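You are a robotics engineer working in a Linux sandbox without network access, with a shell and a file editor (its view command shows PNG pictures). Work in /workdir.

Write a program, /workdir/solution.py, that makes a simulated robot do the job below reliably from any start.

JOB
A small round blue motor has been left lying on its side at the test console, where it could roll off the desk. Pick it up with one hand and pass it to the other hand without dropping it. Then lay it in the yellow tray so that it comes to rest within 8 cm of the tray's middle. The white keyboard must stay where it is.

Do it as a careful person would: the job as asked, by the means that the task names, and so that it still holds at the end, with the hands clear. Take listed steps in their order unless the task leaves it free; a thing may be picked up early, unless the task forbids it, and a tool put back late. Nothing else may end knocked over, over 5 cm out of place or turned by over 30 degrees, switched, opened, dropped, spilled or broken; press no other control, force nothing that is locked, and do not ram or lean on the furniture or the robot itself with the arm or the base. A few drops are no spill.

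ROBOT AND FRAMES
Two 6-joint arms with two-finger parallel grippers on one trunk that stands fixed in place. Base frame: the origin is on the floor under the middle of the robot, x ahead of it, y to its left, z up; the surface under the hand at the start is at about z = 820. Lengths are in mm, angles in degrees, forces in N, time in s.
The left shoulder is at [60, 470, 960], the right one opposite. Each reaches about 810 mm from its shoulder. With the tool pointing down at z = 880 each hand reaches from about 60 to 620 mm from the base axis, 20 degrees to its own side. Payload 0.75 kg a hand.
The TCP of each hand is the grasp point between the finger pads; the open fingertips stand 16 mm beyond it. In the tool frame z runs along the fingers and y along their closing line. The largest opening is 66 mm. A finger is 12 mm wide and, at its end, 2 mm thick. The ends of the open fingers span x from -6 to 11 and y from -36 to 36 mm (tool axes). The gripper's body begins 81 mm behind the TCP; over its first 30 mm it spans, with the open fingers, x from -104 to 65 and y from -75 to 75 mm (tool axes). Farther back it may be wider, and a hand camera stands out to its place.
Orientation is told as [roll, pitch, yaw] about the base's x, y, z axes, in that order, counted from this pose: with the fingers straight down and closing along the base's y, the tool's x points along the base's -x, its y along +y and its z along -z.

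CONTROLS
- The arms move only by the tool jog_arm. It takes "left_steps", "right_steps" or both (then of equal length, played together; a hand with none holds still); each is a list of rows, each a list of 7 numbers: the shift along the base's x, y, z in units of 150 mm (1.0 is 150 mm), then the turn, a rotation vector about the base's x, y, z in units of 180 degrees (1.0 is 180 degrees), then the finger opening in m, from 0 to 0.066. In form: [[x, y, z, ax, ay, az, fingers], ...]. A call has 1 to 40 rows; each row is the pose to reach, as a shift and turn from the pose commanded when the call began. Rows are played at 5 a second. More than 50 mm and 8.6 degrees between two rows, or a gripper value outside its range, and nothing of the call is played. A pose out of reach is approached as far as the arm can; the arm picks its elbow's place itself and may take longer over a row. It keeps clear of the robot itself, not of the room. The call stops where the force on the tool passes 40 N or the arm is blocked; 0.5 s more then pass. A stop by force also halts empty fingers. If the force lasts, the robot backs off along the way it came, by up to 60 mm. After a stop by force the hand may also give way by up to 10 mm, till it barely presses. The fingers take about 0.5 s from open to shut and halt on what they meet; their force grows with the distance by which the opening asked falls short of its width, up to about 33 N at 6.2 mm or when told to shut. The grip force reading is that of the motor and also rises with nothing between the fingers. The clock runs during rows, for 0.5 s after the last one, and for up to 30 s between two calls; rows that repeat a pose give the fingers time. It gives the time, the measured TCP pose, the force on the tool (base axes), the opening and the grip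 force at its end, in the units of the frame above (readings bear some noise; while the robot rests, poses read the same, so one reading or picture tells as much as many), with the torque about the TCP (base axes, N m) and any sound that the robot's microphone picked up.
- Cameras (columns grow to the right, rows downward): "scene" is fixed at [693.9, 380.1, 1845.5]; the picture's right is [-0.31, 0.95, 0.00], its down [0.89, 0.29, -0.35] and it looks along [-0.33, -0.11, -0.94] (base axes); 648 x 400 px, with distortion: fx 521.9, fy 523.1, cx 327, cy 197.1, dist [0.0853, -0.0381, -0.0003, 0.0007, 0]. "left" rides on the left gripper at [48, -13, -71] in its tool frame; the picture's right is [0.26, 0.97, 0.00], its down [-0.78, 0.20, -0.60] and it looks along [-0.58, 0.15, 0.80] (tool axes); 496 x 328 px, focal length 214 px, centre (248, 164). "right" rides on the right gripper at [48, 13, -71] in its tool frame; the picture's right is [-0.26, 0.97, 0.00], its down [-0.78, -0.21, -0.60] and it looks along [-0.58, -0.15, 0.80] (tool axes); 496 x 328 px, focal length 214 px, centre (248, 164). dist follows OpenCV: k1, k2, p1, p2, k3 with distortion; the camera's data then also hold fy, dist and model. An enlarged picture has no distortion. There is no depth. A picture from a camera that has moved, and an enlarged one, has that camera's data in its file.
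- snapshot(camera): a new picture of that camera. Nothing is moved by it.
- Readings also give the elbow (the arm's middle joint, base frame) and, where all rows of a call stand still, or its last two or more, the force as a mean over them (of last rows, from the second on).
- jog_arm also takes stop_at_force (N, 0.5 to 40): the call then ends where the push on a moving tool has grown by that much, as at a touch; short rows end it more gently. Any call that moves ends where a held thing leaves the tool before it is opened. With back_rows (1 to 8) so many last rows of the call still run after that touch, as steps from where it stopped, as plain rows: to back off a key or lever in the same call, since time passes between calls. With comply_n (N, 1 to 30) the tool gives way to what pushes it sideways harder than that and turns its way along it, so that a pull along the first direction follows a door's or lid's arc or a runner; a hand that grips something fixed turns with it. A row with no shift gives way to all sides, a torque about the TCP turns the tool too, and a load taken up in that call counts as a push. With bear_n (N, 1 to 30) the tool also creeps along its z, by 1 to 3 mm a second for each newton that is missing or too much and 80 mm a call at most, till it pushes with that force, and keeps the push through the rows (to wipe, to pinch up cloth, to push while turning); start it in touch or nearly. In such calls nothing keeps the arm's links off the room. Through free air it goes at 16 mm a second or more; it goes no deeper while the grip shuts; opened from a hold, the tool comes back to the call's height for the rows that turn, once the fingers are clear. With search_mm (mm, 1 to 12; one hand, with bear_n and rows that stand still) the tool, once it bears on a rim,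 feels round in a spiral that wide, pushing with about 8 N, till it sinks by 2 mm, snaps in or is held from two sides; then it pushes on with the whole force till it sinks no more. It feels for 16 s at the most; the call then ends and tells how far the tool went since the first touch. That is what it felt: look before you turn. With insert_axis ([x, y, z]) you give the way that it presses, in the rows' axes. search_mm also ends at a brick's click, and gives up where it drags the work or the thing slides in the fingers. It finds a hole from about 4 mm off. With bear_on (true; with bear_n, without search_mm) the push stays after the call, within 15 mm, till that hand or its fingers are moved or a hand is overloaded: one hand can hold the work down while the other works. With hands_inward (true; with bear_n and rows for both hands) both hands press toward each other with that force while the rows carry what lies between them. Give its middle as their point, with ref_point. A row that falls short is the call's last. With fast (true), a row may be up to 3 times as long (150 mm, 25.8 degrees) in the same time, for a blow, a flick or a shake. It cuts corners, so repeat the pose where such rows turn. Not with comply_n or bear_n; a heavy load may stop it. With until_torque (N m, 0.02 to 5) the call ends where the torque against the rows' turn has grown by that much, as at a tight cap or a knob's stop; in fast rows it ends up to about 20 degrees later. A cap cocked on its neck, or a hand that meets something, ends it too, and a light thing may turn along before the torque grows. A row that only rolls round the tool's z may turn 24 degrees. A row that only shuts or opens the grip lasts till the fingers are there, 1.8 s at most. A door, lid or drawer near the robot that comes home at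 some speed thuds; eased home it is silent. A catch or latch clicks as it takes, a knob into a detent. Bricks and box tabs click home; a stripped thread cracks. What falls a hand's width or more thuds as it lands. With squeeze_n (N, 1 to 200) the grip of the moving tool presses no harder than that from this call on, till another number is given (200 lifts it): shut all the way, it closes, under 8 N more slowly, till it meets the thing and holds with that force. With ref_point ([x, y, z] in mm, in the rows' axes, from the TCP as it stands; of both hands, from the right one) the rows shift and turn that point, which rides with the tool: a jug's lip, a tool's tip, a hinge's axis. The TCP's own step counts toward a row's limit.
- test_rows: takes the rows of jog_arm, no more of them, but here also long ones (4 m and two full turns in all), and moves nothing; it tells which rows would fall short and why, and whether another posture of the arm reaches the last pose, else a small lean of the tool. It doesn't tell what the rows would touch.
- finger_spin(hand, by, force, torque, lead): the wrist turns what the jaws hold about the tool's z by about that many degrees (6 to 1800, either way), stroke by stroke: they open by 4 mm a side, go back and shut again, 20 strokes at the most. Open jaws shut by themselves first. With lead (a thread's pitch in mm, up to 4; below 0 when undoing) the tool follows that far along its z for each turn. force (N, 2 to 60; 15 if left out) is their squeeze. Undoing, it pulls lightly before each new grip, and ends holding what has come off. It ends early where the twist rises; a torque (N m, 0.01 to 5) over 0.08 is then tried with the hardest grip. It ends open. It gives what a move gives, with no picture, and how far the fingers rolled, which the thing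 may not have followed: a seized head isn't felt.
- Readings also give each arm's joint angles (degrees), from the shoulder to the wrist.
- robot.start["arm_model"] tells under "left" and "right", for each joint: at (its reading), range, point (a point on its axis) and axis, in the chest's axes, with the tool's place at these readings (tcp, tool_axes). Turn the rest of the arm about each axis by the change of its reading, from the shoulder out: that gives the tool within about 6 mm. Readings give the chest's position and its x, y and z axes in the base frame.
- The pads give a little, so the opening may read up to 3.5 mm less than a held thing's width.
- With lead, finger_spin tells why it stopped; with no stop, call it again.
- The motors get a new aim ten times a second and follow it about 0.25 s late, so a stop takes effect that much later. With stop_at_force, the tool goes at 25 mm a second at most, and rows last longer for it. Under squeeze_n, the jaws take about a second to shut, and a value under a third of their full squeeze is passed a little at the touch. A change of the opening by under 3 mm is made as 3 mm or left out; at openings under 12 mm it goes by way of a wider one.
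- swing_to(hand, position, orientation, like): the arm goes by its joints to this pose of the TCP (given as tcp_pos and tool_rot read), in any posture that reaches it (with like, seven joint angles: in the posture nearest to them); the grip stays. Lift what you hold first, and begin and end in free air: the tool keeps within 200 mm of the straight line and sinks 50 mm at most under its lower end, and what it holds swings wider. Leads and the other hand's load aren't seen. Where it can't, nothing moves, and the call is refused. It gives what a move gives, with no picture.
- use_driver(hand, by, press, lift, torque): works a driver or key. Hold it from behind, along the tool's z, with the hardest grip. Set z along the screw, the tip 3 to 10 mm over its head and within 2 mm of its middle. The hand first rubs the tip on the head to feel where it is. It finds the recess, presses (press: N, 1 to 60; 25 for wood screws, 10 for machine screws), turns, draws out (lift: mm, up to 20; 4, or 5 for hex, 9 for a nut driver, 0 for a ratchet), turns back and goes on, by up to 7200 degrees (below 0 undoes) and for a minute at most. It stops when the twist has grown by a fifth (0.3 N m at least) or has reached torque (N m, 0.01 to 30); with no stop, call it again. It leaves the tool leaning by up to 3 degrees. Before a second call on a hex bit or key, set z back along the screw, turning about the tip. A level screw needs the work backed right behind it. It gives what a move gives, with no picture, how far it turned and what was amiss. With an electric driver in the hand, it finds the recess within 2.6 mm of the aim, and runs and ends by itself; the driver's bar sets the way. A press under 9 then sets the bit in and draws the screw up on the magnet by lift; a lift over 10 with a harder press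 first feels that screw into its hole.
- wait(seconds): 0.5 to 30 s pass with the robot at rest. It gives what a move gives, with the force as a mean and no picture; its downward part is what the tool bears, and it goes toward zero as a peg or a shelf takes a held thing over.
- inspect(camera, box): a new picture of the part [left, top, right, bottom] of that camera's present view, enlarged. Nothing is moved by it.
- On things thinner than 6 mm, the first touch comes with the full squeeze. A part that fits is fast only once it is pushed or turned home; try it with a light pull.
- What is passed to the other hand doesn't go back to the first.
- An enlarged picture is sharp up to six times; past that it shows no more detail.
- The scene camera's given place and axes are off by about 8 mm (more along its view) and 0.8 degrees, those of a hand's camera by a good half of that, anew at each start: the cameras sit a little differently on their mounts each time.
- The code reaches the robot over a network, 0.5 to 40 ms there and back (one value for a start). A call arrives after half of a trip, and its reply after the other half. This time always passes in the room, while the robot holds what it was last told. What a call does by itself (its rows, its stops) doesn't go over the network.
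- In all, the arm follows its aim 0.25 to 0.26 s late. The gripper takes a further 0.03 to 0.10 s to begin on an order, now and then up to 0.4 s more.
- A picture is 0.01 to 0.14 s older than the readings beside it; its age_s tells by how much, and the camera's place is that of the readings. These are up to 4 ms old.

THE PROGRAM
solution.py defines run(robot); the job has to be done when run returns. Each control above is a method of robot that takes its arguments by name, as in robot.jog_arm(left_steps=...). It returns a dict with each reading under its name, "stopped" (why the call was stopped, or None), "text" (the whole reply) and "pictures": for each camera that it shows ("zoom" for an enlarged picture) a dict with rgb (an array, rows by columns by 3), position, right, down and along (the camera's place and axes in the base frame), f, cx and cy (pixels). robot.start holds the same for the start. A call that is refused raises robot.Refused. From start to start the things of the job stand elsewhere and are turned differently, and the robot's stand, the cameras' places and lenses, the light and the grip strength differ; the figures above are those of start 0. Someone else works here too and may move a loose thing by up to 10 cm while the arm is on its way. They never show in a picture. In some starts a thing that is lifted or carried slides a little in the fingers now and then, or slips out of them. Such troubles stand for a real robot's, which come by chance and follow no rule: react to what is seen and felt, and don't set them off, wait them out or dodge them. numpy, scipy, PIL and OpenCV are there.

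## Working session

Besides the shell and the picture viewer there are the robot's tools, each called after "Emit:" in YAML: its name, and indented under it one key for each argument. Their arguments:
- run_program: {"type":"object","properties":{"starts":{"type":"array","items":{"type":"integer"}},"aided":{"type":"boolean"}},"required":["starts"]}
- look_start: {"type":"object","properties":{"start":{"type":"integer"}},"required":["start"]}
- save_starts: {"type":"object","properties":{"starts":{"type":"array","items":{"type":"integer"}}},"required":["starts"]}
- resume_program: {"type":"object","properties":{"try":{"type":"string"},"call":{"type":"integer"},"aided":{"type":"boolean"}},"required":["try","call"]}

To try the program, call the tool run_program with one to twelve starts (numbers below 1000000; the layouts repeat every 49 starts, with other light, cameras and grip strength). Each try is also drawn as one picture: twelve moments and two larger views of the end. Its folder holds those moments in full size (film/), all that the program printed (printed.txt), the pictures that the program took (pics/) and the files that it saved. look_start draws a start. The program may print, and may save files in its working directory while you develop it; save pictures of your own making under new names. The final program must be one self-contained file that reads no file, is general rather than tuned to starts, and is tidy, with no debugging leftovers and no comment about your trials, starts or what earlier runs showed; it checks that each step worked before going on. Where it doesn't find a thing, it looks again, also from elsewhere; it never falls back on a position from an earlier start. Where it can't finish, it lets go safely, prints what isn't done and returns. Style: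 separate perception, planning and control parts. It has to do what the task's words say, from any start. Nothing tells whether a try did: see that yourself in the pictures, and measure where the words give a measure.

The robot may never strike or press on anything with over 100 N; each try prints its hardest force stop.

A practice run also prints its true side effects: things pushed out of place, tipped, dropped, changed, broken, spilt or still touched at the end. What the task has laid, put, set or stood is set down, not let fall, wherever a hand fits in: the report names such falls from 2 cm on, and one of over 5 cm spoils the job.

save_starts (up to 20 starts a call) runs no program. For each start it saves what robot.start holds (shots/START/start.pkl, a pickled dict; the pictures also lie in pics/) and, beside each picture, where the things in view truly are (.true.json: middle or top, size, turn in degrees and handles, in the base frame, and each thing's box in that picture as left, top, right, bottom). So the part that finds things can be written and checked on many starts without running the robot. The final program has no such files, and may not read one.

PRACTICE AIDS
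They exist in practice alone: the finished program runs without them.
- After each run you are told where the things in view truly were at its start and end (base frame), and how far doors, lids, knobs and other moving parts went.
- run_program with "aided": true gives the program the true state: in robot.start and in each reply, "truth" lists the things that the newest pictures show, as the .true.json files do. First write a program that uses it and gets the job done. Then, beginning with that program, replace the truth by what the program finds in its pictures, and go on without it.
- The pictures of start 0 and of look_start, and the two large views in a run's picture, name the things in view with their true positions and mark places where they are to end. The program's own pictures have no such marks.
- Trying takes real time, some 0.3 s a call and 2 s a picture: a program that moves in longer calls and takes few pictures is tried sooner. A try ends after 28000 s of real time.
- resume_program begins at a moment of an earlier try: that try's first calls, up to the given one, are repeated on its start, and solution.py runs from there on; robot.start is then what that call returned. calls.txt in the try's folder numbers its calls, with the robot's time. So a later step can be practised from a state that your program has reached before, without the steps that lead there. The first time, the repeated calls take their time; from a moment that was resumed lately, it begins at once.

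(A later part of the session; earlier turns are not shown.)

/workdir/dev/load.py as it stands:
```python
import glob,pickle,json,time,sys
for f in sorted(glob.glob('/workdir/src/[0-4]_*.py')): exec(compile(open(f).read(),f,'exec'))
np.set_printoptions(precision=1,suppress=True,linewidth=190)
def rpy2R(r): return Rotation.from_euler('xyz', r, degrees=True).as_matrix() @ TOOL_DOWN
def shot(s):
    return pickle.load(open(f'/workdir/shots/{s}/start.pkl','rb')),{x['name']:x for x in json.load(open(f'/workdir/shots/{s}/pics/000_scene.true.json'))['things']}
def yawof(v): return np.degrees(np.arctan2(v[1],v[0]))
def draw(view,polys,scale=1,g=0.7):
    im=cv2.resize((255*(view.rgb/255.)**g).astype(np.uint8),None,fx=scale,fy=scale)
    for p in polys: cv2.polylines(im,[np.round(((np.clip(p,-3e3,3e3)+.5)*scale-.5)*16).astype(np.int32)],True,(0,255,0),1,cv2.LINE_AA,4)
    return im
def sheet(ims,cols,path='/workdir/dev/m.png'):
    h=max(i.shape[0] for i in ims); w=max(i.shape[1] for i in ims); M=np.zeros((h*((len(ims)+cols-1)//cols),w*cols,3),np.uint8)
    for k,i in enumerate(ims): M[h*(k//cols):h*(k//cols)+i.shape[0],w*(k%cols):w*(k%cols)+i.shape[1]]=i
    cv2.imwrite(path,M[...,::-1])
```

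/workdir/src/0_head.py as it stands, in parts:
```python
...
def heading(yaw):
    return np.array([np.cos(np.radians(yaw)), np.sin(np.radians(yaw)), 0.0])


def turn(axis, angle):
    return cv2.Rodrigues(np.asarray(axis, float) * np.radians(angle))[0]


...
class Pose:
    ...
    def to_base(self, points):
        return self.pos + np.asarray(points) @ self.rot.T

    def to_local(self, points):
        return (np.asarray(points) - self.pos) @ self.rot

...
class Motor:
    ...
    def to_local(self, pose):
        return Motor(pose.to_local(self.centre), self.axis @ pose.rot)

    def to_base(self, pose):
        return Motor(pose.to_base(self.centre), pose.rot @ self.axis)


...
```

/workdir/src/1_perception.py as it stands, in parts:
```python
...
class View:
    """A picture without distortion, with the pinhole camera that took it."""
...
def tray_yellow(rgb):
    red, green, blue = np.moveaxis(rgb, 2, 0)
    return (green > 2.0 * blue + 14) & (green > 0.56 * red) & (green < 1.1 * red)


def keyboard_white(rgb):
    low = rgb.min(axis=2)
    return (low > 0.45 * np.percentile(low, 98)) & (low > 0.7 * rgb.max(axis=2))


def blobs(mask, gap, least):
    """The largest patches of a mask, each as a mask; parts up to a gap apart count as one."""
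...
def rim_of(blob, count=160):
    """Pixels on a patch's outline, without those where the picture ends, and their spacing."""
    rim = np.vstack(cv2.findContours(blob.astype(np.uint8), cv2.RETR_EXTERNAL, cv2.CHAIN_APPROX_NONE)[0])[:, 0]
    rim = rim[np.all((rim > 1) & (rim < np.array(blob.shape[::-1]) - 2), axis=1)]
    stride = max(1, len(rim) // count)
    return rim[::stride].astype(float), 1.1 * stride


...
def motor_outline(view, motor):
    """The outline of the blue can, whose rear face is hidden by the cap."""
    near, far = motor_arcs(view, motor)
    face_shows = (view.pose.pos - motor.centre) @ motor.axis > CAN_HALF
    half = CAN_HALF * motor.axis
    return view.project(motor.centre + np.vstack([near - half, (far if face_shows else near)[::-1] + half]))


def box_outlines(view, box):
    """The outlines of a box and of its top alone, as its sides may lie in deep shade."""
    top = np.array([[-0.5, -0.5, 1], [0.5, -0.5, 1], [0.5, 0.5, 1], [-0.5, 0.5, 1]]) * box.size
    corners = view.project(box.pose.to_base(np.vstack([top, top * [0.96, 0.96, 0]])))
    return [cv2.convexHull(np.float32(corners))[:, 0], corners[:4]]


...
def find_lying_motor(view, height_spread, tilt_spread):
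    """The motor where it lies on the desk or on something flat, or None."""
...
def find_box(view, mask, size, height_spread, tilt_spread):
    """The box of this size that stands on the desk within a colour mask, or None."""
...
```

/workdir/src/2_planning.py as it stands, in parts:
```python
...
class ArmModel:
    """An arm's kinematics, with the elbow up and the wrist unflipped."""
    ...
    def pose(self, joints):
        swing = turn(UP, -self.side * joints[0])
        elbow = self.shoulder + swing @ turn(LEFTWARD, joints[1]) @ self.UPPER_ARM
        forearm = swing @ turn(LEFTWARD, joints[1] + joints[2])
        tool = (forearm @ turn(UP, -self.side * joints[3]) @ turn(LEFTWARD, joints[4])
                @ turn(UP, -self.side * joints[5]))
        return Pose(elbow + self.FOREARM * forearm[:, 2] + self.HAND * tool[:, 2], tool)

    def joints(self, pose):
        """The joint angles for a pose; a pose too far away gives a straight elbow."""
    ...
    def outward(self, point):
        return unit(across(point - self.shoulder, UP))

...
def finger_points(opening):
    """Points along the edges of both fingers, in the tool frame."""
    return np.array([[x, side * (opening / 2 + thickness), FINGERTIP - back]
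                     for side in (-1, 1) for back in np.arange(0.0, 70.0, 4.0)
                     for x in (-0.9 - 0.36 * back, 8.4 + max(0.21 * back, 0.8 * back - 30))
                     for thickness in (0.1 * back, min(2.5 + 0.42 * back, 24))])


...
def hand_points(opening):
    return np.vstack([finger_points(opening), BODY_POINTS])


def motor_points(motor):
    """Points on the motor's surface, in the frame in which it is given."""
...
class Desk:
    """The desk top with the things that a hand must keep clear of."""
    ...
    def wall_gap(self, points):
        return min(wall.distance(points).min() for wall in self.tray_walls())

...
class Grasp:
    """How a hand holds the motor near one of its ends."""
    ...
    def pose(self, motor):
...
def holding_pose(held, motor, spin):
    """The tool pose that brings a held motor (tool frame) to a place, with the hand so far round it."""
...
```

View /workdir/start0/pics/000_scene.png

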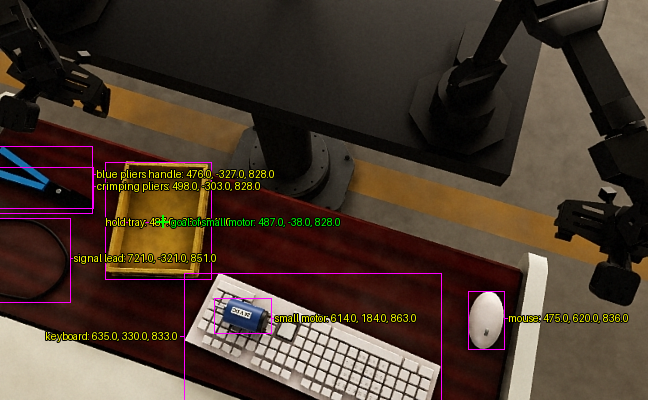

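```bash
cd /workdir && cat solution.py; cat dev/base.py; cat dev/t_scene.py dev/v2.py; cat shots/0/pics/000_scene.true.json | head -c 3000; nproc
```

```text
import numpy as np, pickle, cv2
from scipy.spatial.transform import Rotation as Rot
DOWN = np.diag([-1.0, 1.0, -1.0])
def rpy2R(r): return Rot.from_euler('xyz', r, degrees=True).as_matrix() @ DOWN
def R2rpy(R): return Rot.from_matrix(R @ DOWN).as_euler('xyz', degrees=True)
def unit(v): v=np.asarray(v,float); return v/np.linalg.norm(v)
def frame(z,x):
    z=unit(z); x=unit(np.asarray(x,float)-z*np.dot(x,z)); return np.column_stack([x,np.cross(z,x),z])
class B:
    def __init__(s,robot):
        s.r=robot; s.last=robot.start; s.g={h:0.066 if s.last[h+'_gripper_width']>55 else 0.0 for h in('left','right')}; s.log=[]
    def pose(s,h): return np.array(s.last[h+'_tcp_pos']), rpy2R(s.last[h+'_tool_rot'])
    def show(s,h,tag=''):
        l=s.last; print(tag,h,'t',l['time'],l[h+'_tcp_pos'],l[h+'_tool_rot'],'F',l[h+'_ft_force'],'w',l[h+'_gripper_width'],l[h+'_grasp_force'],'q',l[h+'_joint angles'],l['stopped'])
    def move(s,h,p=None,R=None,step=35,ang=7,**kw):
        p0,R0=s.pose(h); d=np.zeros(3) if p is None else np.array(p)-p0
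        w=np.zeros(3) if R is None else Rot.from_matrix(R@R0.T).as_rotvec(degrees=True)
        n=int(max(1,np.ceil(np.linalg.norm(d)/step),np.ceil(np.linalg.norm(w)/ang)))
        rows=[[*(d*k/n/150),*(w*k/n/180),s.g[h]] for k in range(1,n+1)]
        s.last=s.r.jog_arm(**{h+'_steps':[[float(v) for v in r] for r in rows]},**kw)
        p1,R1=s.pose(h)
        s.show(h,'mv err %s %s'%(np.round(p1-p0-d,1), '' if R is None else np.round(Rot.from_matrix(R1@R.T).as_rotvec(degrees=True),1)))
    def grip(s,h,w,n=3,**kw):
        s.g[h]=w; s.last=s.r.jog_arm(**{h+'_steps':[[0,0,0,0,0,0,w]]*n},**kw); s.show(h,'grip')
    def snap(s,c,tag):
        r=s.r.snapshot(camera=c); s.log.append((tag,c,r,{k:v for k,v in s.last.items() if k!='pictures'})); return r
    def zoom(s,c,box,tag):
        r=s.r.inspect(camera=c,box=[int(v) for v in box]); s.log.append((tag,c,r,{k:v for k,v in s.last.items() if k!='pictures'})); return r
    def save(s): pickle.dump([(a,b,dict(c),d) for a,b,c,d in s.log],open('log.pkl','wb'))
def Ry(a): c,s=np.cos(np.radians(a)),np.sin(np.radians(a)); return np.array([[c,0,s],[0,1,0],[-s,0,c]])
def Rz(a): c,s=np.cos(np.radians(a)),np.sin(np.radians(a)); return np.array([[c,-s,0],[s,c,0],[0,0,1]])
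SG={'left':-1,'right':1}
def fk(h,q):
    s=SG[h]; A=Rz(s*q[0]); e=np.array([60,-470*s,960.])+A@Ry(q[1])@[59.55,0,300]
    F=A@Ry(q[1]+q[2]); w=e+F[:,2]*300; R=F@Rz(s*q[3])@Ry(q[4])@Rz(s*q[5]); return w+R[:,2]*199.7,R
def ik(h,p,R):
    s=SG[h]; w=p-R[:,2]*199.7-[60,-470*s,960.]; psi=np.degrees(np.arctan2(w[1],w[0])); D=np.linalg.norm(w); a=np.hypot(59.55,300); o=np.degrees(np.arctan2(59.55,300))
    c=(D*D-a*a-9e4)/(600*a)
    if abs(c)>1: return None
    bend=np.degrees(np.arccos(c)); q2=np.degrees(np.arccos(w[2]/D)-np.arccos((a*a+D*D-9e4)/(2*a*D)))-o; q3=bend+o
    M=(Rz(psi)@Ry(q2+q3)).T@R
    return np.array([s*psi,q2,q3,s*np.degrees(np.arctan2(M[1,2],M[0,2])),np.degrees(np.arccos(M[2,2])),s*np.degrees(np.arctan2(M[2,1],-M[2,0]))])
def qm(l,h): return np.delete(l[h+'_joint angles'],2)
def proj(c,P):
    d=np.array(P)-c['position']; z=d@c['along']; return np.array([c['cx']+c['f']*(d@c['right'])/z, c['cy']+c['f']*(d@c['down'])/z])
def run(robot):
    b=B(robot); T={t['name']:t for t in robot.start['truth']}
    sc=robot.start['pictures']['scene']
    def szoom(P,tag,w=170):
        u=proj(sc,P); h=w*400/648
        u=np.clip(u,[w/2,h/2],[648-w/2,400-h/2])
        b.zoom('scene',[u[0]-w/2,u[1]-h/2,u[0]+w/2,u[1]+h/2],tag)
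    t=np.array(T['hold tray']['centre']); m=np.array(T['small motor']['centre'])
    szoom(t,'tray',230); szoom(m,'motor',108)
    r=unit([t[0]-60,t[1]+470,0])
    for tilt,back,up in((20,90,190),(30,80,130),(30,30,60)):
        z=r*np.sin(np.radians(tilt))-np.array([0,0,np.cos(np.radians(tilt))]); R=frame(z,-r)
        b.move('right',t-r*back+[0,0,up],R); b.snap('right','tray%d'%up)
    b.move('right',[380,-200,1050],DOWN)
    z=unit([0.3,-0.42,-0.87]); R=frame(z,[0,-1,0])
    b.move('left',[480,420,1040],frame(z,[-0.6,-1,0]))
    for d in(130,70):
        b.move('left',m+[0,25,10]-z*d,R); b.snap('left','m%d'%d)
    b.save()
import numpy as np, pickle, cv2
from scipy.spatial.transform import Rotation as Rot
DOWN = np.diag([-1.0, 1.0, -1.0])
def rpy2R(r): return Rot.from_euler('xyz', r, degrees=True).as_matrix() @ DOWN
def R2rpy(R): return Rot.from_matrix(R @ DOWN).as_euler('xyz', degrees=True)
def unit(v): v=np.asarray(v,float); return v/np.linalg.norm(v)
def frame(z,x):
    z=unit(z); x=unit(np.asarray(x,float)-z*np.dot(x,z)); return np.column_stack([x,np.cross(z,x),z])
class B:
    def __init__(s,robot):
        s.r=robot; s.last=robot.start; s.g={h:0.066 if s.last[h+'_gripper_width']>55 else 0.0 for h in('left','right')}; s.log=[]
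    def pose(s,h): return np.array(s.last[h+'_tcp_pos']), rpy2R(s.last[h+'_tool_rot'])
    def show(s,h,tag=''):
        l=s.last; print(tag,h,'t',l['time'],l[h+'_tcp_pos'],l[h+'_tool_rot'],'F',l[h+'_ft_force'],'w',l[h+'_gripper_width'],l[h+'_grasp_force'],'q',l[h+'_joint angles'],l['stopped'])
    def move(s,h,p=None,R=None,step=35,ang=7,**kw):
        p0,R0=s.pose(h); d=np.zeros(3) if p is None else np.array(p)-p0
        w=np.zeros(3) if R is None else Rot.from_matrix(R@R0.T).as_rotvec(degrees=True)
        n=int(max(1,np.ceil(np.linalg.norm(d)/step),np.ceil(np.linalg.norm(w)/ang)))
        rows=[[*(d*k/n/150),*(w*k/n/180),s.g[h]] for k in range(1,n+1)]
        s.last=s.r.jog_arm(**{h+'_steps':[[float(v) for v in r] for r in rows]},**kw)
        p1,R1=s.pose(h)
        s.show(h,'mv err %s %s'%(np.round(p1-p0-d,1), '' if R is None else np.round(Rot.from_matrix(R1@R.T).as_rotvec(degrees=True),1)))
    def grip(s,h,w,n=3,**kw):
        s.g[h]=w; s.last=s.r.jog_arm(**{h+'_steps':[[0,0,0,0,0,0,w]]*n},**kw); s.show(h,'grip')
    def snap(s,c,tag):
        r=s.r.snapshot(camera=c); s.log.append((tag,c,r,{k:v for k,v in s.last.items() if k!='pictures'})); return r
    def zoom(s,c,box,tag):
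        r=s.r.inspect(camera=c,box=[int(v) for v in box]); s.log.append((tag,c,r,{k:v for k,v in s.last.items() if k!='pictures'})); return r
    def save(s): pickle.dump([(a,b,dict(c),d) for a,b,c,d in s.log],open('log.pkl','wb'))
exec(open('/workdir/dev/load.py').read())
ims=[]
for s in range(39):
    d,T=shot(s); v=View(d['pictures']['scene']); t0=time.time()
    m=find_lying_motor(v,3,1); t1=time.time(); tr=find_box(v,tray_yellow(v.rgb),TRAY_SIZE); t2=time.time(); kb=find_box(v,keyboard_white(v.rgb),KEYBOARD_SIZE)
    o=[s]
    o.append('M none' if m is None else f"M {m.centre-T['small motor']['centre']} {yawof(m.axis)+90:.0f}")
    for b,n in((tr,'hold tray'),(kb,'keyboard')):
        o.append(n+' none' if b is None else f"{n[:4]} {b.pose.pos-[*T[n]['centre'][:2],820]} {(yawof(b.pose.rot[:,0])-T[n]['yaw']+90)%180-90:.1f}")
    print(*o,'%.1f %.1f %.1f'%(t1-t0,t2-t1,time.time()-t2))
    if s in(0,3,6,7,18,25): ims.append(draw(v,[motor_outline(v,m)]*(m is not None)+[box_outline(v,b) for b in(tr,kb) if b]))
sheet(ims,3)
exec(open('/workdir/dev/load.py').read())
ims=[]
for s in(31,0):
    L=pickle.load(open(glob.glob(f'runs/008_start{s}/log.pkl')[0],'rb'))
    for tag,cam,r,st in L:
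        if tag in('tray','tray190','tray130'):
            v=View(list(r['pictures'].values())[0]); t=find_box(v,tray_yellow(v.rgb),TRAY_SIZE,30,4)
            im=draw(v,[box_outline(v,t)] if t else []); 
            for b in blobs(tray_yellow(v.rgb),5,300)[:1]:
                for u in rim_of(b).astype(int): im[u[1],u[0]]=(255,0,255)
            ims.append(im); print(s,tag,t and t.pose.pos)
sheet(ims,3)
{"time_s": 0.0, "things": [{"name": "small motor", "centre": [614.0, 184.0, 863.0], "size": [98.0, 43.0, 44.0], "yaw": -90.0, "tilt": 3, "foot_top_z": [840.0, 886.0], "box": [214, 298, 271, 333]}, {"name": "hold tray", "centre": [487.0, -38.0, 840.0], "size": [220.0, 160.0, 40.0], "yaw": 16.0, "tilt": 0, "foot_top_z": [820.0, 860.0], "box": [105, 162, 211, 279]}, {"name": "keyboard", "centre": [635.0, 330.0, 833.0], "size": [450.0, 136.0, 25.0], "yaw": -94.0, "tilt": 0, "foot_top_z": [820.0, 845.0], "box": [184, 273, 441, 402]}, {"name": "mouse", "centre": [475.0, 620.0, 836.0], "size": [62.0, 108.0, 32.0], "yaw": -90.0, "tilt": 0, "foot_top_z": [820.0, 852.0], "box": [468, 291, 504, 349]}, {"name": "crimping pliers", "centre": [498.0, -303.0, 828.0], "size": [235.0, 48.0, 17.0], "yaw": 82.0, "tilt": 0, "foot_top_z": [820.0, 837.0], "box": [-9, 167, 93, 208]}, {"name": "blue pliers handle", "centre": [476.0, -327.0, 828.0], "moves": "turns", "axis": [0.0, 0.0, -1.0], "pivot": [496.0, -260.0, 819.0], "now": 0.0, "shut_open": [0.0, 16.0], "box": [-2, 146, 92, 213]}, {"name": "signal lead", "centre": [721.0, -321.0, 851.0], "corners": [[980.0, -390.0, 960.0], [633.0, -176.0, 823.0], [573.0, -309.0, 823.0], [929.0, -415.0, 952.0]], "top_z": 962.0, "box": [-10, 218, 70, 302]}]}2
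```

```bash
cd /workdir && cat > dev/t_scene.py <<'E'
exec(open('/workdir/dev/load.py').read())
ims=[]
for s in map(int,sys.argv[1:]) if sys.argv[1:] else range(39):
    d,T=shot(s); v=View(d['pictures']['scene']); t0=time.time()
    m=find_lying_motor(v,3,1); t1=time.time(); tr=find_box(v,tray_yellow(v.rgb),TRAY_SIZE,3,1); t2=time.time(); kb=find_box(v,keyboard_white(v.rgb),KEYBOARD_SIZE,3,1)
    o=[s]
    o.append('M none' if m is None else f"M {m.centre-T['small motor']['centre']} {yawof(m.axis)+90:.0f}")
    for b,n in((tr,'hold tray'),(kb,'keyboard')):
        o.append(n+' none' if b is None else f"{n[:4]} {b.pose.pos-[*T[n]['centre'][:2],820]} {(yawof(b.pose.rot[:,0])-T[n]['yaw']+90)%180-90:.1f}")
    print(*o,'%.1f %.1f %.1f'%(t1-t0,t2-t1,time.time()-t2))
    if s in(0,3,6,7,18,25): ims.append(draw(v,([motor_outline(v,m)] if m else [])+[box_outlines(v,b)[0] for b in(tr,kb) if b]))
if ims: sheet(ims,3)
E
cat > dev/v2.py <<'E'
exec(open('/workdir/dev/load.py').read())
ims=[]
for s in(31,0,11,21):
    L=pickle.load(open(glob.glob(f'runs/008_start{s}/log.pkl')[0],'rb')); d,T=shot(s)
    for tag,cam,r,st in L:
        if tag.startswith('tray'):
            v=View(list(r['pictures'].values())[0]); t0=time.time(); t=find_box(v,tray_yellow(v.rgb),TRAY_SIZE,*((3,1) if cam=='scene' else (25,4)))
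            im=draw(v,[box_outlines(v,t)[0]] if t else []); 
            for b in blobs(tray_yellow(v.rgb),5,300)[:1]:
                for u in rim_of(b)[0].astype(int): im[u[1],u[0]]=(255,0,255)
            ims.append(cv2.resize(im,(496,328))); print(s,tag,t and (t.pose.pos-[*T['hold tray']['centre'][:2],820],round((yawof(t.pose.rot[:,0])-T['hold tray']['yaw']+90)%180-90,1),t.pose.rot[:,2]*57),'%.1f'%(time.time()-t0))
sheet(ims,4)
E
python3 dev/t_scene.py && cp dev/m.png dev/m0.png && python3 dev/v2.py
```

```text
0 M [ 1.3 10.1 -8.3] 1 hold [1.  4.  2.6] -0.5 keyb [3.3 3.2 1. ] -0.3 0.3 0.3 0.5
1 M [10.7 14.1 -7.8] 2 hold [-2.3  6.1 12.2] 0.9 keyb [0.9 4.2 4.2] 0.2 0.2 0.4 0.9
2 M [ 1.2 31.6 -6.6] -2 hold [ 3.2 24.7  1.6] -0.3 keyb [ 3.3 22.2  0.6] 0.1 0.2 0.2 0.2
3 M [ 18.1 -12.2  -7.9] -2 hold [ 22.3 -19.    5.4] 0.9 keyb [ 17.1 -25.6  -1.5] 0.8 0.3 0.6 0.3
4 M [-10.4  10.5  -6.3] -0 hold [-12.3   4.9   0.2] -0.6 keyb [-9.1 -0.8 -2.3] -0.7 0.2 0.3 0.2
5 M [-0.6  2.5 -7.4] 2 hold [ 6.5 -5.7  4.7] 0.3 keyb [-0.8 -8.6 -0.7] 1.1 0.2 1.0 0.2
6 M [12.6  8.1 -8.1] -2 hold [13.8  1.   4.3] 0.6 keyb [10.2 -6.3 -1.5] 0.4 0.2 0.5 0.3
7 M [-11.5  19.6  -7.8] -0 hold [-6.6  8.5  4.2] 0.0 keyb [-7.3  4.9  0.5] -0.0 0.2 1.2 0.8
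8 M [-10.9  12.6  -6.6] 1 hold [-8.6  5.4 14.8] 0.7 keyb [-12.    2.8   3.5] 0.6 0.2 0.7 0.5
9 M [-0.6 17.7 -7.1] -1 hold [-0.5  8.1  0.6] 0.1 keyb [-0.4  5.8  0.1] -0.0 0.4 0.3 0.8
10 M [-0.2 20.2 -7.1] 1 hold [ 1.9 10.2 -0.3] 0.6 keyb [-1.3  8.2 -0. ] 0.3 0.2 0.2 0.6
11 M [10.1  6.  -4.2] 0 hold [15.3 -3.9  8.9] 0.1 keyb [12.4 -5.5  3.3] 0.2 0.3 0.2 0.5
12 M [-6.9 34.6 -5.8] -1 hold [-3.2 29.6  3. ] -0.0 keyb [-6.8 24.  -2. ] 0.7 0.3 0.2 0.2
13 M [-1.9 -3.7 -6.5] -0 hold [ -1.4 -12.3   7.4] -0.9 keyb [ -0.2 -11.8   3.2] -0.1 0.2 0.2 0.8
14 M [ 3.2 -5.1 -6.6] -0 hold [  6.7 -15.    2.9] 0.0 keyb [  5.  -11.2   2.9] 0.2 0.4 0.6 0.5
15 M [13.  -4.3 -8.1] 5 hold [ 16.2 -13.1   6.9] 0.9 keyb [ 10.6 -15.6  -0.5] 0.8 0.3 0.3 0.8
16 M [ 5.6 19.7 -8. ] -2 hold [ 7.9 11.1  1.4] -0.5 keyb [ 9.2  6.8 -0.3] -0.4 0.3 1.1 0.9
17 M [ 3.7 14.9 -7.7] -3 hold [4.9 0.2 9.9] -0.7 keyb [6.1 0.2 3.6] -0.3 0.4 1.1 0.5
18 M [-11.9  13.2  -7.8] -2 hold [-13.5   8.9   2.3] -0.1 keyb [-7.2  6.2  0.8] -0.6 0.3 0.7 0.7
19 M [ 4.4 28.6 -7.5] -1 hold [ 7.1 25.9  8.2] -0.6 keyb [ 9.3 23.5  3.2] -0.2 0.4 0.9 0.5
20 M [-10.6  11.5  -7.2] -1 hold [-12.    1.3   5.9] -0.7 keyb [-8.9 -0.1  1.4] -0.5 0.2 0.2 0.2
21 M [ 6.5 15.9 -8.1] -1 hold [ 8.7 10.6  0.8] -0.8 keyb [11.6  8.1 -1.8] -0.6 0.2 0.7 1.0
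22 M [-11.1  22.3  -6.7] 1 hold [-6.  11.5  7. ] 0.2 keyb [-7.9 11.4  3.4] 0.0 0.3 0.2 0.3
23 M [-3.8 22.1 -6.8] 1 hold [ 1.1 13.   5.5] 0.6 keyb [-1.3 11.4  1.3] 0.4 0.5 0.2 0.9
24 M [-11.5  10.   -8.1] -1 hold [-8.1 -0.7  0. ] 0.2 keyb [-12.8   0.7  -0.5] 0.2 0.3 0.3 0.3
25 M [-8.4 12.5 -7.9] 0 hold [-7.5  4.4  5.9] -0.5 keyb [-4.9  2.8  1.8] -0.4 0.2 1.0 0.6
26 M [-0.4  3.3 -6.7] -0 hold [ 2.3 -5.9  8.2] 0.9 keyb [-0.4 -7.7  2.9] 0.2 0.2 0.2 0.9
27 M [10.7  3.  -8. ] -6 hold [ 7.  -5.1  3.9] -0.8 keyb [10.9 -8.7 -1.4] -0.7 0.2 0.9 0.6
28 M [ 3.2 15.7 -8.2] -1 hold [ 8.9 14.4 -1.5] 0.6 keyb [ 4.6  0.8 -2.6] 0.4 0.2 1.0 1.1
29 M [ 0.1 18.9 -6.4] -2 hold [-2.   7.6 10.5] -0.4 keyb [4.  9.8 9.5] -0.7 0.3 0.3 0.3
30 M [ 9.6 17.  -7.1] -0 hold [12.1 10.6  6.1] 0.3 keyb [10.8  7.8  4.5] -0.1 0.2 0.2 0.2
31 M [10.   6.4 -7.6] -2 hold [11.4 -3.4  2.6] -0.5 keyb [14.5 -7.4 -2.6] -0.5 0.4 0.7 0.5
32 M [ 3.4 15.9 -6.5] -1 hold [ 5.2 11.8  1.6] -0.5 keyb [ 6.3  7.  -1.9] -0.2 0.4 0.4 0.9
33 M [-4.9  2.8 -6.9] 0 hold [-5.8 -7.9  6.8] 0.3 keyb [-6.  -6.2  5.3] 0.2 0.5 0.9 0.2
34 M [ 5.7 -1.7 -6.3] -0 hold [ 10.7 -12.7   7.9] 0.5 keyb [  7.4 -11.8   2.5] 0.7 0.3 0.2 0.9
35 M [12.6 27.2 -7.5] -1 hold [11.2 22.2  2.9] -0.1 keyb [15.5 19.1  1.9] -0.5 0.2 0.6 0.9
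36 M [-9.8 -2.2 -7.7] -3 hold [ -8.8 -13.9   4.8] -0.3 keyb [ -8.7 -19.5  -1.8] -0.2 0.2 0.6 0.6
37 M [-0.2  2.6 -7.9] -0 hold [ 1.8 -9.2 -2.2] -0.1 keyb [ -1.  -16.4  -4.9] 0.1 0.2 0.2 0.3
38 M [ 7.9 27.1 -7.6] -0 hold [11.8 17.   5.8] -0.2 keyb [11.1 14.3  0.7] 0.1 0.2 1.1 0.2
31 tray (array([10.8, -3.9, -1.5]), np.float64(-0.3), array([-1.4,  0.4, 57. ])) 0.3
31 tray190 (array([-4.9,  5.9, -4.7]), np.float64(5.1), array([ 2.1,  0.9, 57. ])) 0.4
31 tray130 (array([-0. ,  2.5, -3.7]), np.float64(3.9), array([-0.2,  3.3, 56.9])) 0.3
31 tray60 None 0.3
0 tray (array([2.4, 5.2, 3.8]), np.float64(-0.2), array([ 0.2,  0.3, 57. ])) 0.3
0 tray190 (array([  0.9,  -7.9, -11.6]), np.float64(2.3), array([ 0.7,  1.4, 57. ])) 0.4
0 tray130 (array([  6.7,  -4.2, -11.5]), np.float64(2.2), array([ 0.3,  2.7, 56.9])) 0.3
0 tray60 (array([ 35.5,  32.1, -24.3]), np.float64(-83.5), array([-7.3, -0. , 56.5])) 0.4
11 tray (array([15.4, -5. ,  4.6]), np.float64(0.4), array([-0.5,  0.4, 57. ])) 0.3
11 tray190 (array([-2.7, 15.1, 11. ]), np.float64(-0.8), array([ 5. , -3.7, 56.7])) 0.4
11 tray130 (array([ 2.1, 10.7,  4.9]), np.float64(-2.8), array([ 2.2, -4.6, 56.8])) 0.3
11 tray60 None 0.3
21 tray (array([ 8.4, 10.3, -1.7]), np.float64(-0.5), array([-0.9,  0.1, 57. ])) 0.3
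21 tray190 (array([10.4, 13.9,  4. ]), np.float64(-0.8), array([-0.1, -4.6, 56.8])) 0.4
21 tray130 (array([7. , 9.7, 5.4]), np.float64(-1.9), array([-0.9, -3.5, 56.9])) 0.4
21 tray60 None 0.3
```

View /workdir/dev/m.png

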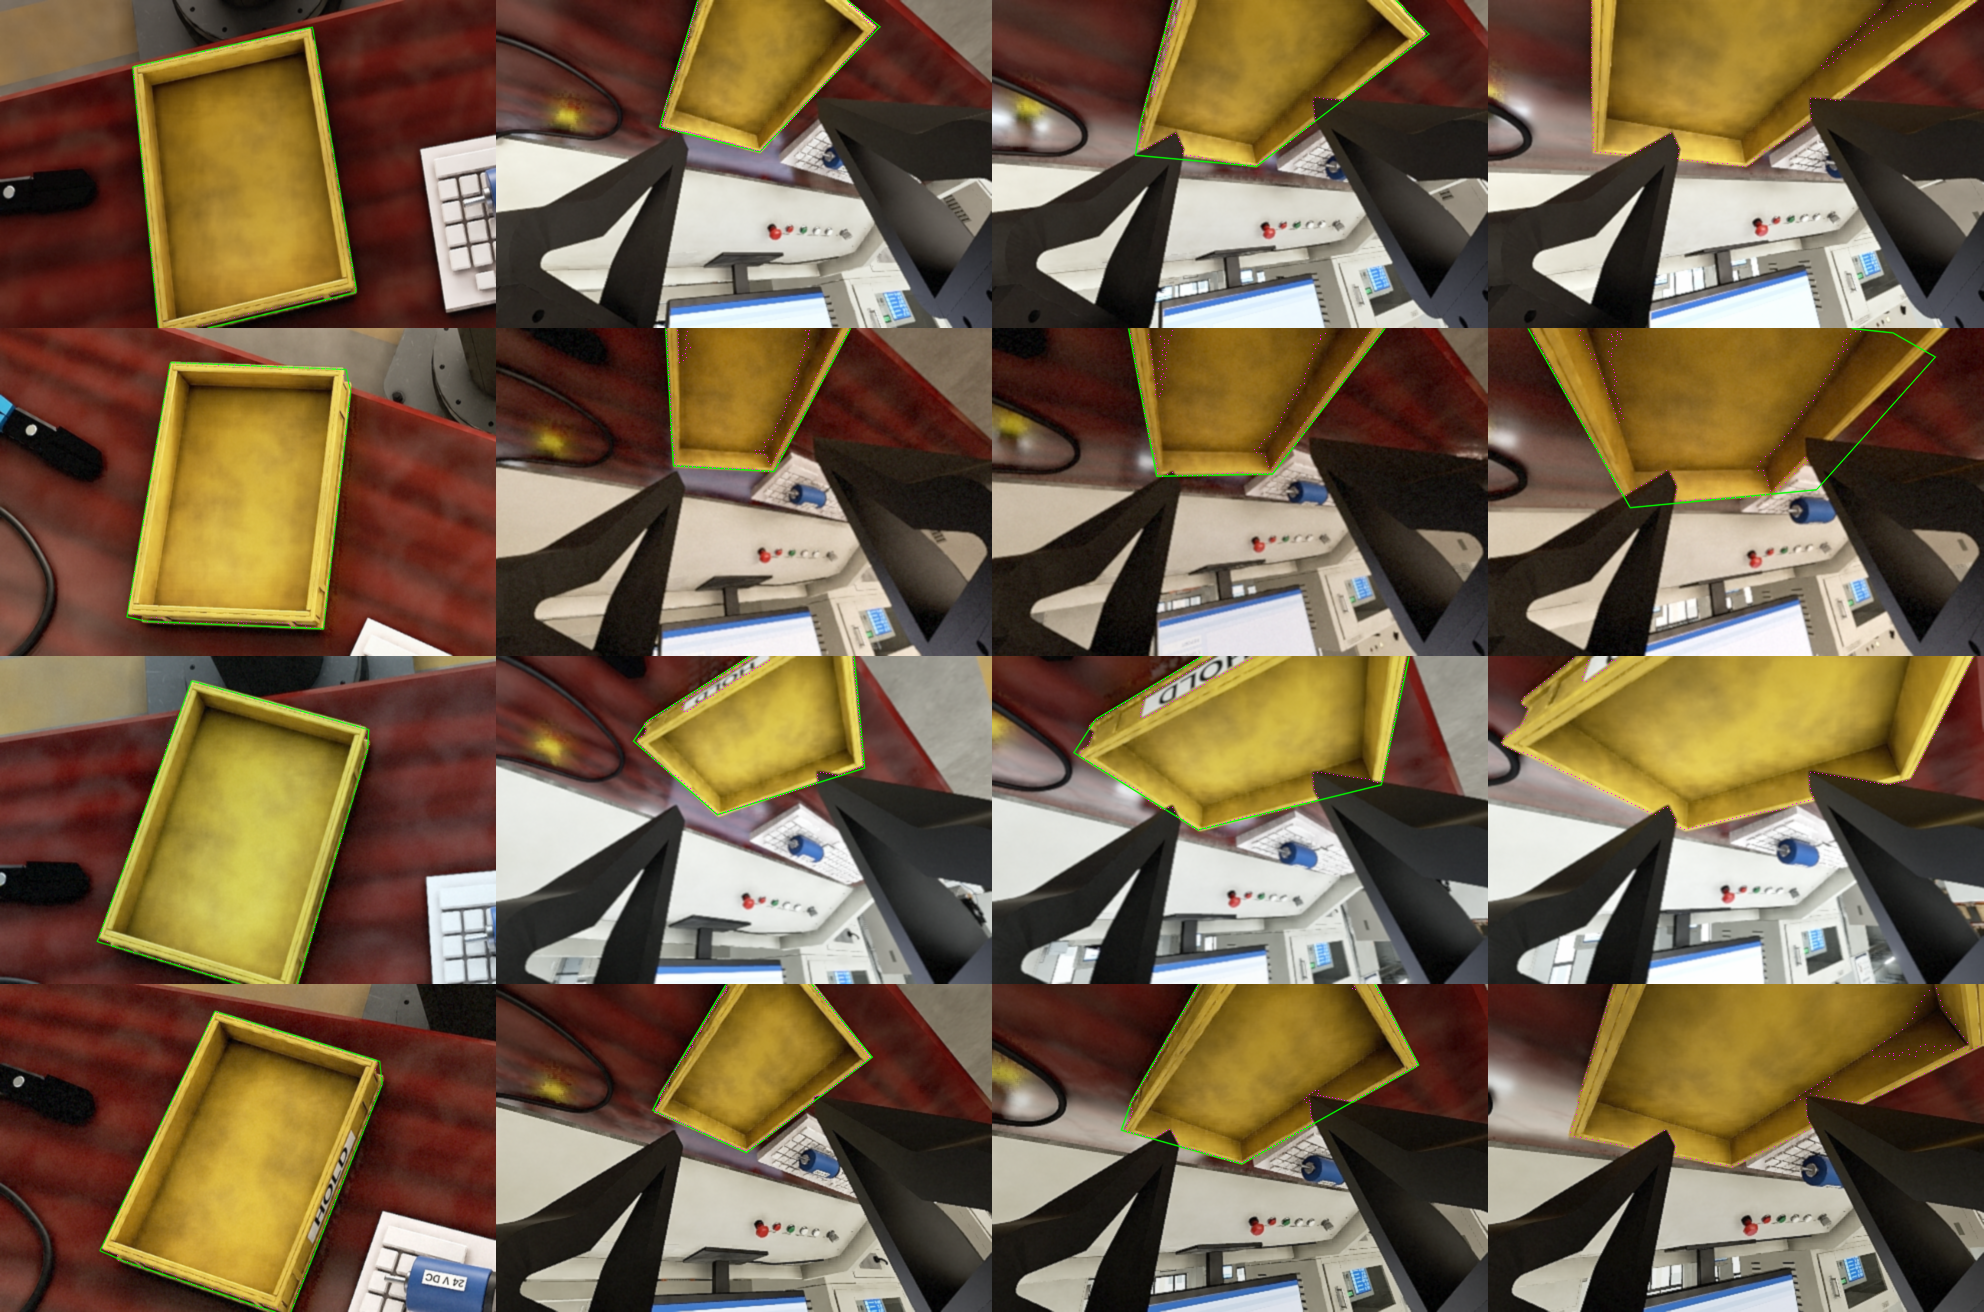

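```bash
cd /workdir && cat > dev/t_lay.py <<'E'
exec(open('/workdir/dev/load.py').read())
R=ArmModel([60,-470,960])
for s in map(int,sys.argv[1:]):
    d,T=shot(s)
    bx=lambda n,sz:Box(Pose(np.array([*T[n]['centre'][:2],820.]),turn(UP,T[n]['yaw'])),sz)
    desk=Desk(bx('hold tray',TRAY_SIZE),bx('keyboard',KEYBOARD_SIZE)); tray=desk.tray.pose
    out=R.outward(tray.pos); print(s,'dist %.0f'%np.linalg.norm((tray.pos-R.shoulder)[:2]),'rel yaw %.0f'%((T['hold tray']['yaw']-yawof(out)+90)%180-90))
    for lean,depth in((30,2),(35,2),(40,2),(40,-3),(45,-3)):
        m=Motor(np.zeros(3),np.array([1.,0,0])); held=m.to_local(Grasp(-1,-1,lean,0,depth,16).pose(m))
        pts=np.vstack([motor_points(held),hand_points(58)]); res=[]
        for x in range(-60,61,10):
          for y in range(-50,51,10):
            if np.hypot(x,y)>62 or tray.rot@[x,y,0]@out>0: continue
            for yaw in range(-60,61,10):
              for spin in(-24,-16,-8,0,8,16,24):
                axis=heading(yawof(out)+180+yaw); mid=tray.to_base([x,y,29]); P=holding_pose(held,Motor(mid-9*axis,axis),spin)
                q=R.joints(P)[2]
                if q<33: continue
                res.append((q,x,y,yaw,spin,P))
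        res.sort(key=lambda r:-r[0]); o=[]
        need=[6,10,14]
        for q,x,y,yaw,spin,P in res:
            g=desk.wall_gap(P.to_base(pts)); fl=P.to_base(finger_points(58))[:,2].min()-828
            if fl<-2: continue
            while need and g>=need[0]: o.append(f'g{need.pop(0)}: q{q:.0f} ({x},{y},y{yaw},s{spin})')
            if not need: break
        print('  ',lean,depth,*o)
E
python3 dev/t_lay.py 3 7 8 13 25 10 17
```

```text
3 dist 748 rel yaw -32
   30 2
   35 2
   40 2
   40 -3 g6: q42 (-40,0,y0,s0)
   45 -3 g6: q50 (-40,10,y-20,s-16)
7 dist 742 rel yaw -30
   30 2
   35 2 g6: q35 (40,0,y-20,s-8)
   40 2 g6: q45 (40,0,y-20,s-8)
   40 -3 g6: q47 (40,-10,y-20,s-16) g10: q38 (40,0,y-20,s0)
   45 -3 g6: q47 (40,0,y-20,s0)
8 dist 734 rel yaw -23
   30 2
   35 2 g6: q43 (-40,0,y0,s0) g10: q36 (-40,0,y-20,s0)
   40 2 g6: q49 (-40,-10,y-20,s0)
   40 -3 g6: q52 (-40,0,y0,s0) g10: q45 (-40,0,y-20,s0)
   45 -3 g6: q57 (-40,10,y-10,s-8)
13 dist 737 rel yaw -47
   30 2
   35 2
   40 2
   40 -3 g6: q44 (30,10,y10,s0)
   45 -3 g6: q42 (20,10,y30,s8)
25 dist 758 rel yaw 37
   30 2
   35 2
   40 2
   40 -3
   45 -3
10 dist 722 rel yaw -34
   30 2 g6: q38 (-40,0,y0,s0) g10: q36 (-40,0,y-10,s0)
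   35 2 g6: q47 (-40,0,y-10,s0) g10: q37 (-30,10,y-10,s0)
   40 2 g6: q47 (-40,-10,y-30,s0)
   40 -3 g6: q55 (-40,0,y-10,s0) g10: q43 (-40,0,y-30,s0)
   45 -3 g6: q53 (-40,-10,y-30,s0)
17 dist 720 rel yaw -31
   30 2 g6: q40 (-40,0,y0,s0) g10: q38 (-40,0,y-10,s0)
   35 2 g6: q50 (-40,0,y-20,s-8) g10: q39 (-30,10,y-10,s0)
   40 2 g6: q54 (-40,10,y-20,s-8)
   40 -3 g6: q58 (-40,10,y-20,s-16) g10: q52 (-40,0,y-20,s0)
   45 -3 g6: q63 (-40,10,y-20,s-16)
```

```bash
cd /workdir && python3 - <<'E'
import pickle,json
d=pickle.load(open('shots/0/start.pkl','rb'))
print(json.dumps(d['arm_model']['right'])[:1500])
E
ls runs/007_start33 runs/007_start7; cut -c1-260 runs/007_start7/printed.txt | head -60
```

```text
{"at": [42.34, 14.22, 0.0, 79.81, 0.0, 86.7, 42.08], "range": [[-175.0, 175.0], [-104.0, 70.0], [0.0, 0.0], [2.0, 178.0], [-175.0, 175.0], [-105.0, 126.0], [-175.0, 175.0]], "point": [[60.0, -470.0, -48.1], [60.0, -470.0, 0.0], [60.0, -470.0, 0.0], [157.1, -381.5, 276.2], [304.6, -247.1, 262.1], [378.3, -179.9, 255.1], [377.4, -180.8, 150.4]], "axis": [[0.0, 0.0, 1.0], [-0.6735, 0.7392, 0.0], [0.0, 0.0, 0.0], [-0.6735, 0.7392, 0.0], [0.7374, 0.6719, -0.0702], [-0.6735, 0.7392, -0.0001], [-0.0093, -0.0085, -0.9999]], "slides": [false, false, false, false, false, false, false], "tcp": [376.6, -181.6, 55.4], "tool_axes": [[-1.0, -0.0037, 0.0085], [-0.0038, 1.0, -0.0085], [-0.0085, -0.0085, -0.9999]]}
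runs/007_start33:
calls.txt
data.pkl
film.png
printed.txt
solution.py

runs/007_start7:
calls.txt
data.pkl
film.png
printed.txt
solution.py
mv err [-0.9 -1.   0.5]  left t 0.9 [311.0, 732.5, 1102.0] [-1.1, 1.2, 0.0] F [-9.8, -10.1, -7.7] w 65.9 0.1 q [-46.2, 2.4, 0.0, 79.1, -0.1, 100.2, -46.2] None
mv err [ -0.2  -0.7 -10.1]  right t 3.6 [329.7, -128.2, 1028.1] [-1.4, 1.2, 0.0] F [-3.6, -6.3, -7.8] w 65.9 0.1 q [51.7, 16.4, 0.0, 74.1, 0.1, 91.3, 51.7] None
16 time: 34.3
left_tcp_pos: [554.9, 480.4, 1025.4]
left_tool_rot: [-22.3, 8.2, 103.9]
left_ft_force: [11.3, 0.7, 2.2]
left_torque: [-0.09, -0.31, 0.05]
left_gripper_width: 65.9
left_grasp_force: 0.0
left_joint angles: [-2.5, 11.3, 0.0, 85.3, 3.6, 60.0, 101.8]
left_elbow: [177.1, 475.0, 1242.8]
right_tcp_pos: [594.2, -618.8, 1076.0]
right_tool_rot: [-36.3, 13.1, 44.0]
right_ft_force: [17.7, -0.6, 8.1]
right_torque: [-0.09, 0.32, -0.19]
right_gripper_width: 65.9
right_grasp_force: 0.0
right_joint angles: [-4.6, 25.1, 0.0, 59.9, -33.2, 75.4, -50.0]
right_elbow: [239.9, -484.1, 1206.0]
left joints allow a turn about the tool's z of: [270.0, -70.0]
right joints allow a turn about the tool's z of: [220.0, -120.0]
chest position: [0.1, -0.1, 960.2]
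chest axes: [[1.0, -0.0001, 0.0], [0.0001, 1.0, 0.0], [0.0, 0.0, 1.0]]
stops so far: 1, the hardest at 40 N
stopped in row 10 (right hand): the force on the tool passed its limit at 40 N (the readings are from after the stop); the commanded pose is now the measured one
```

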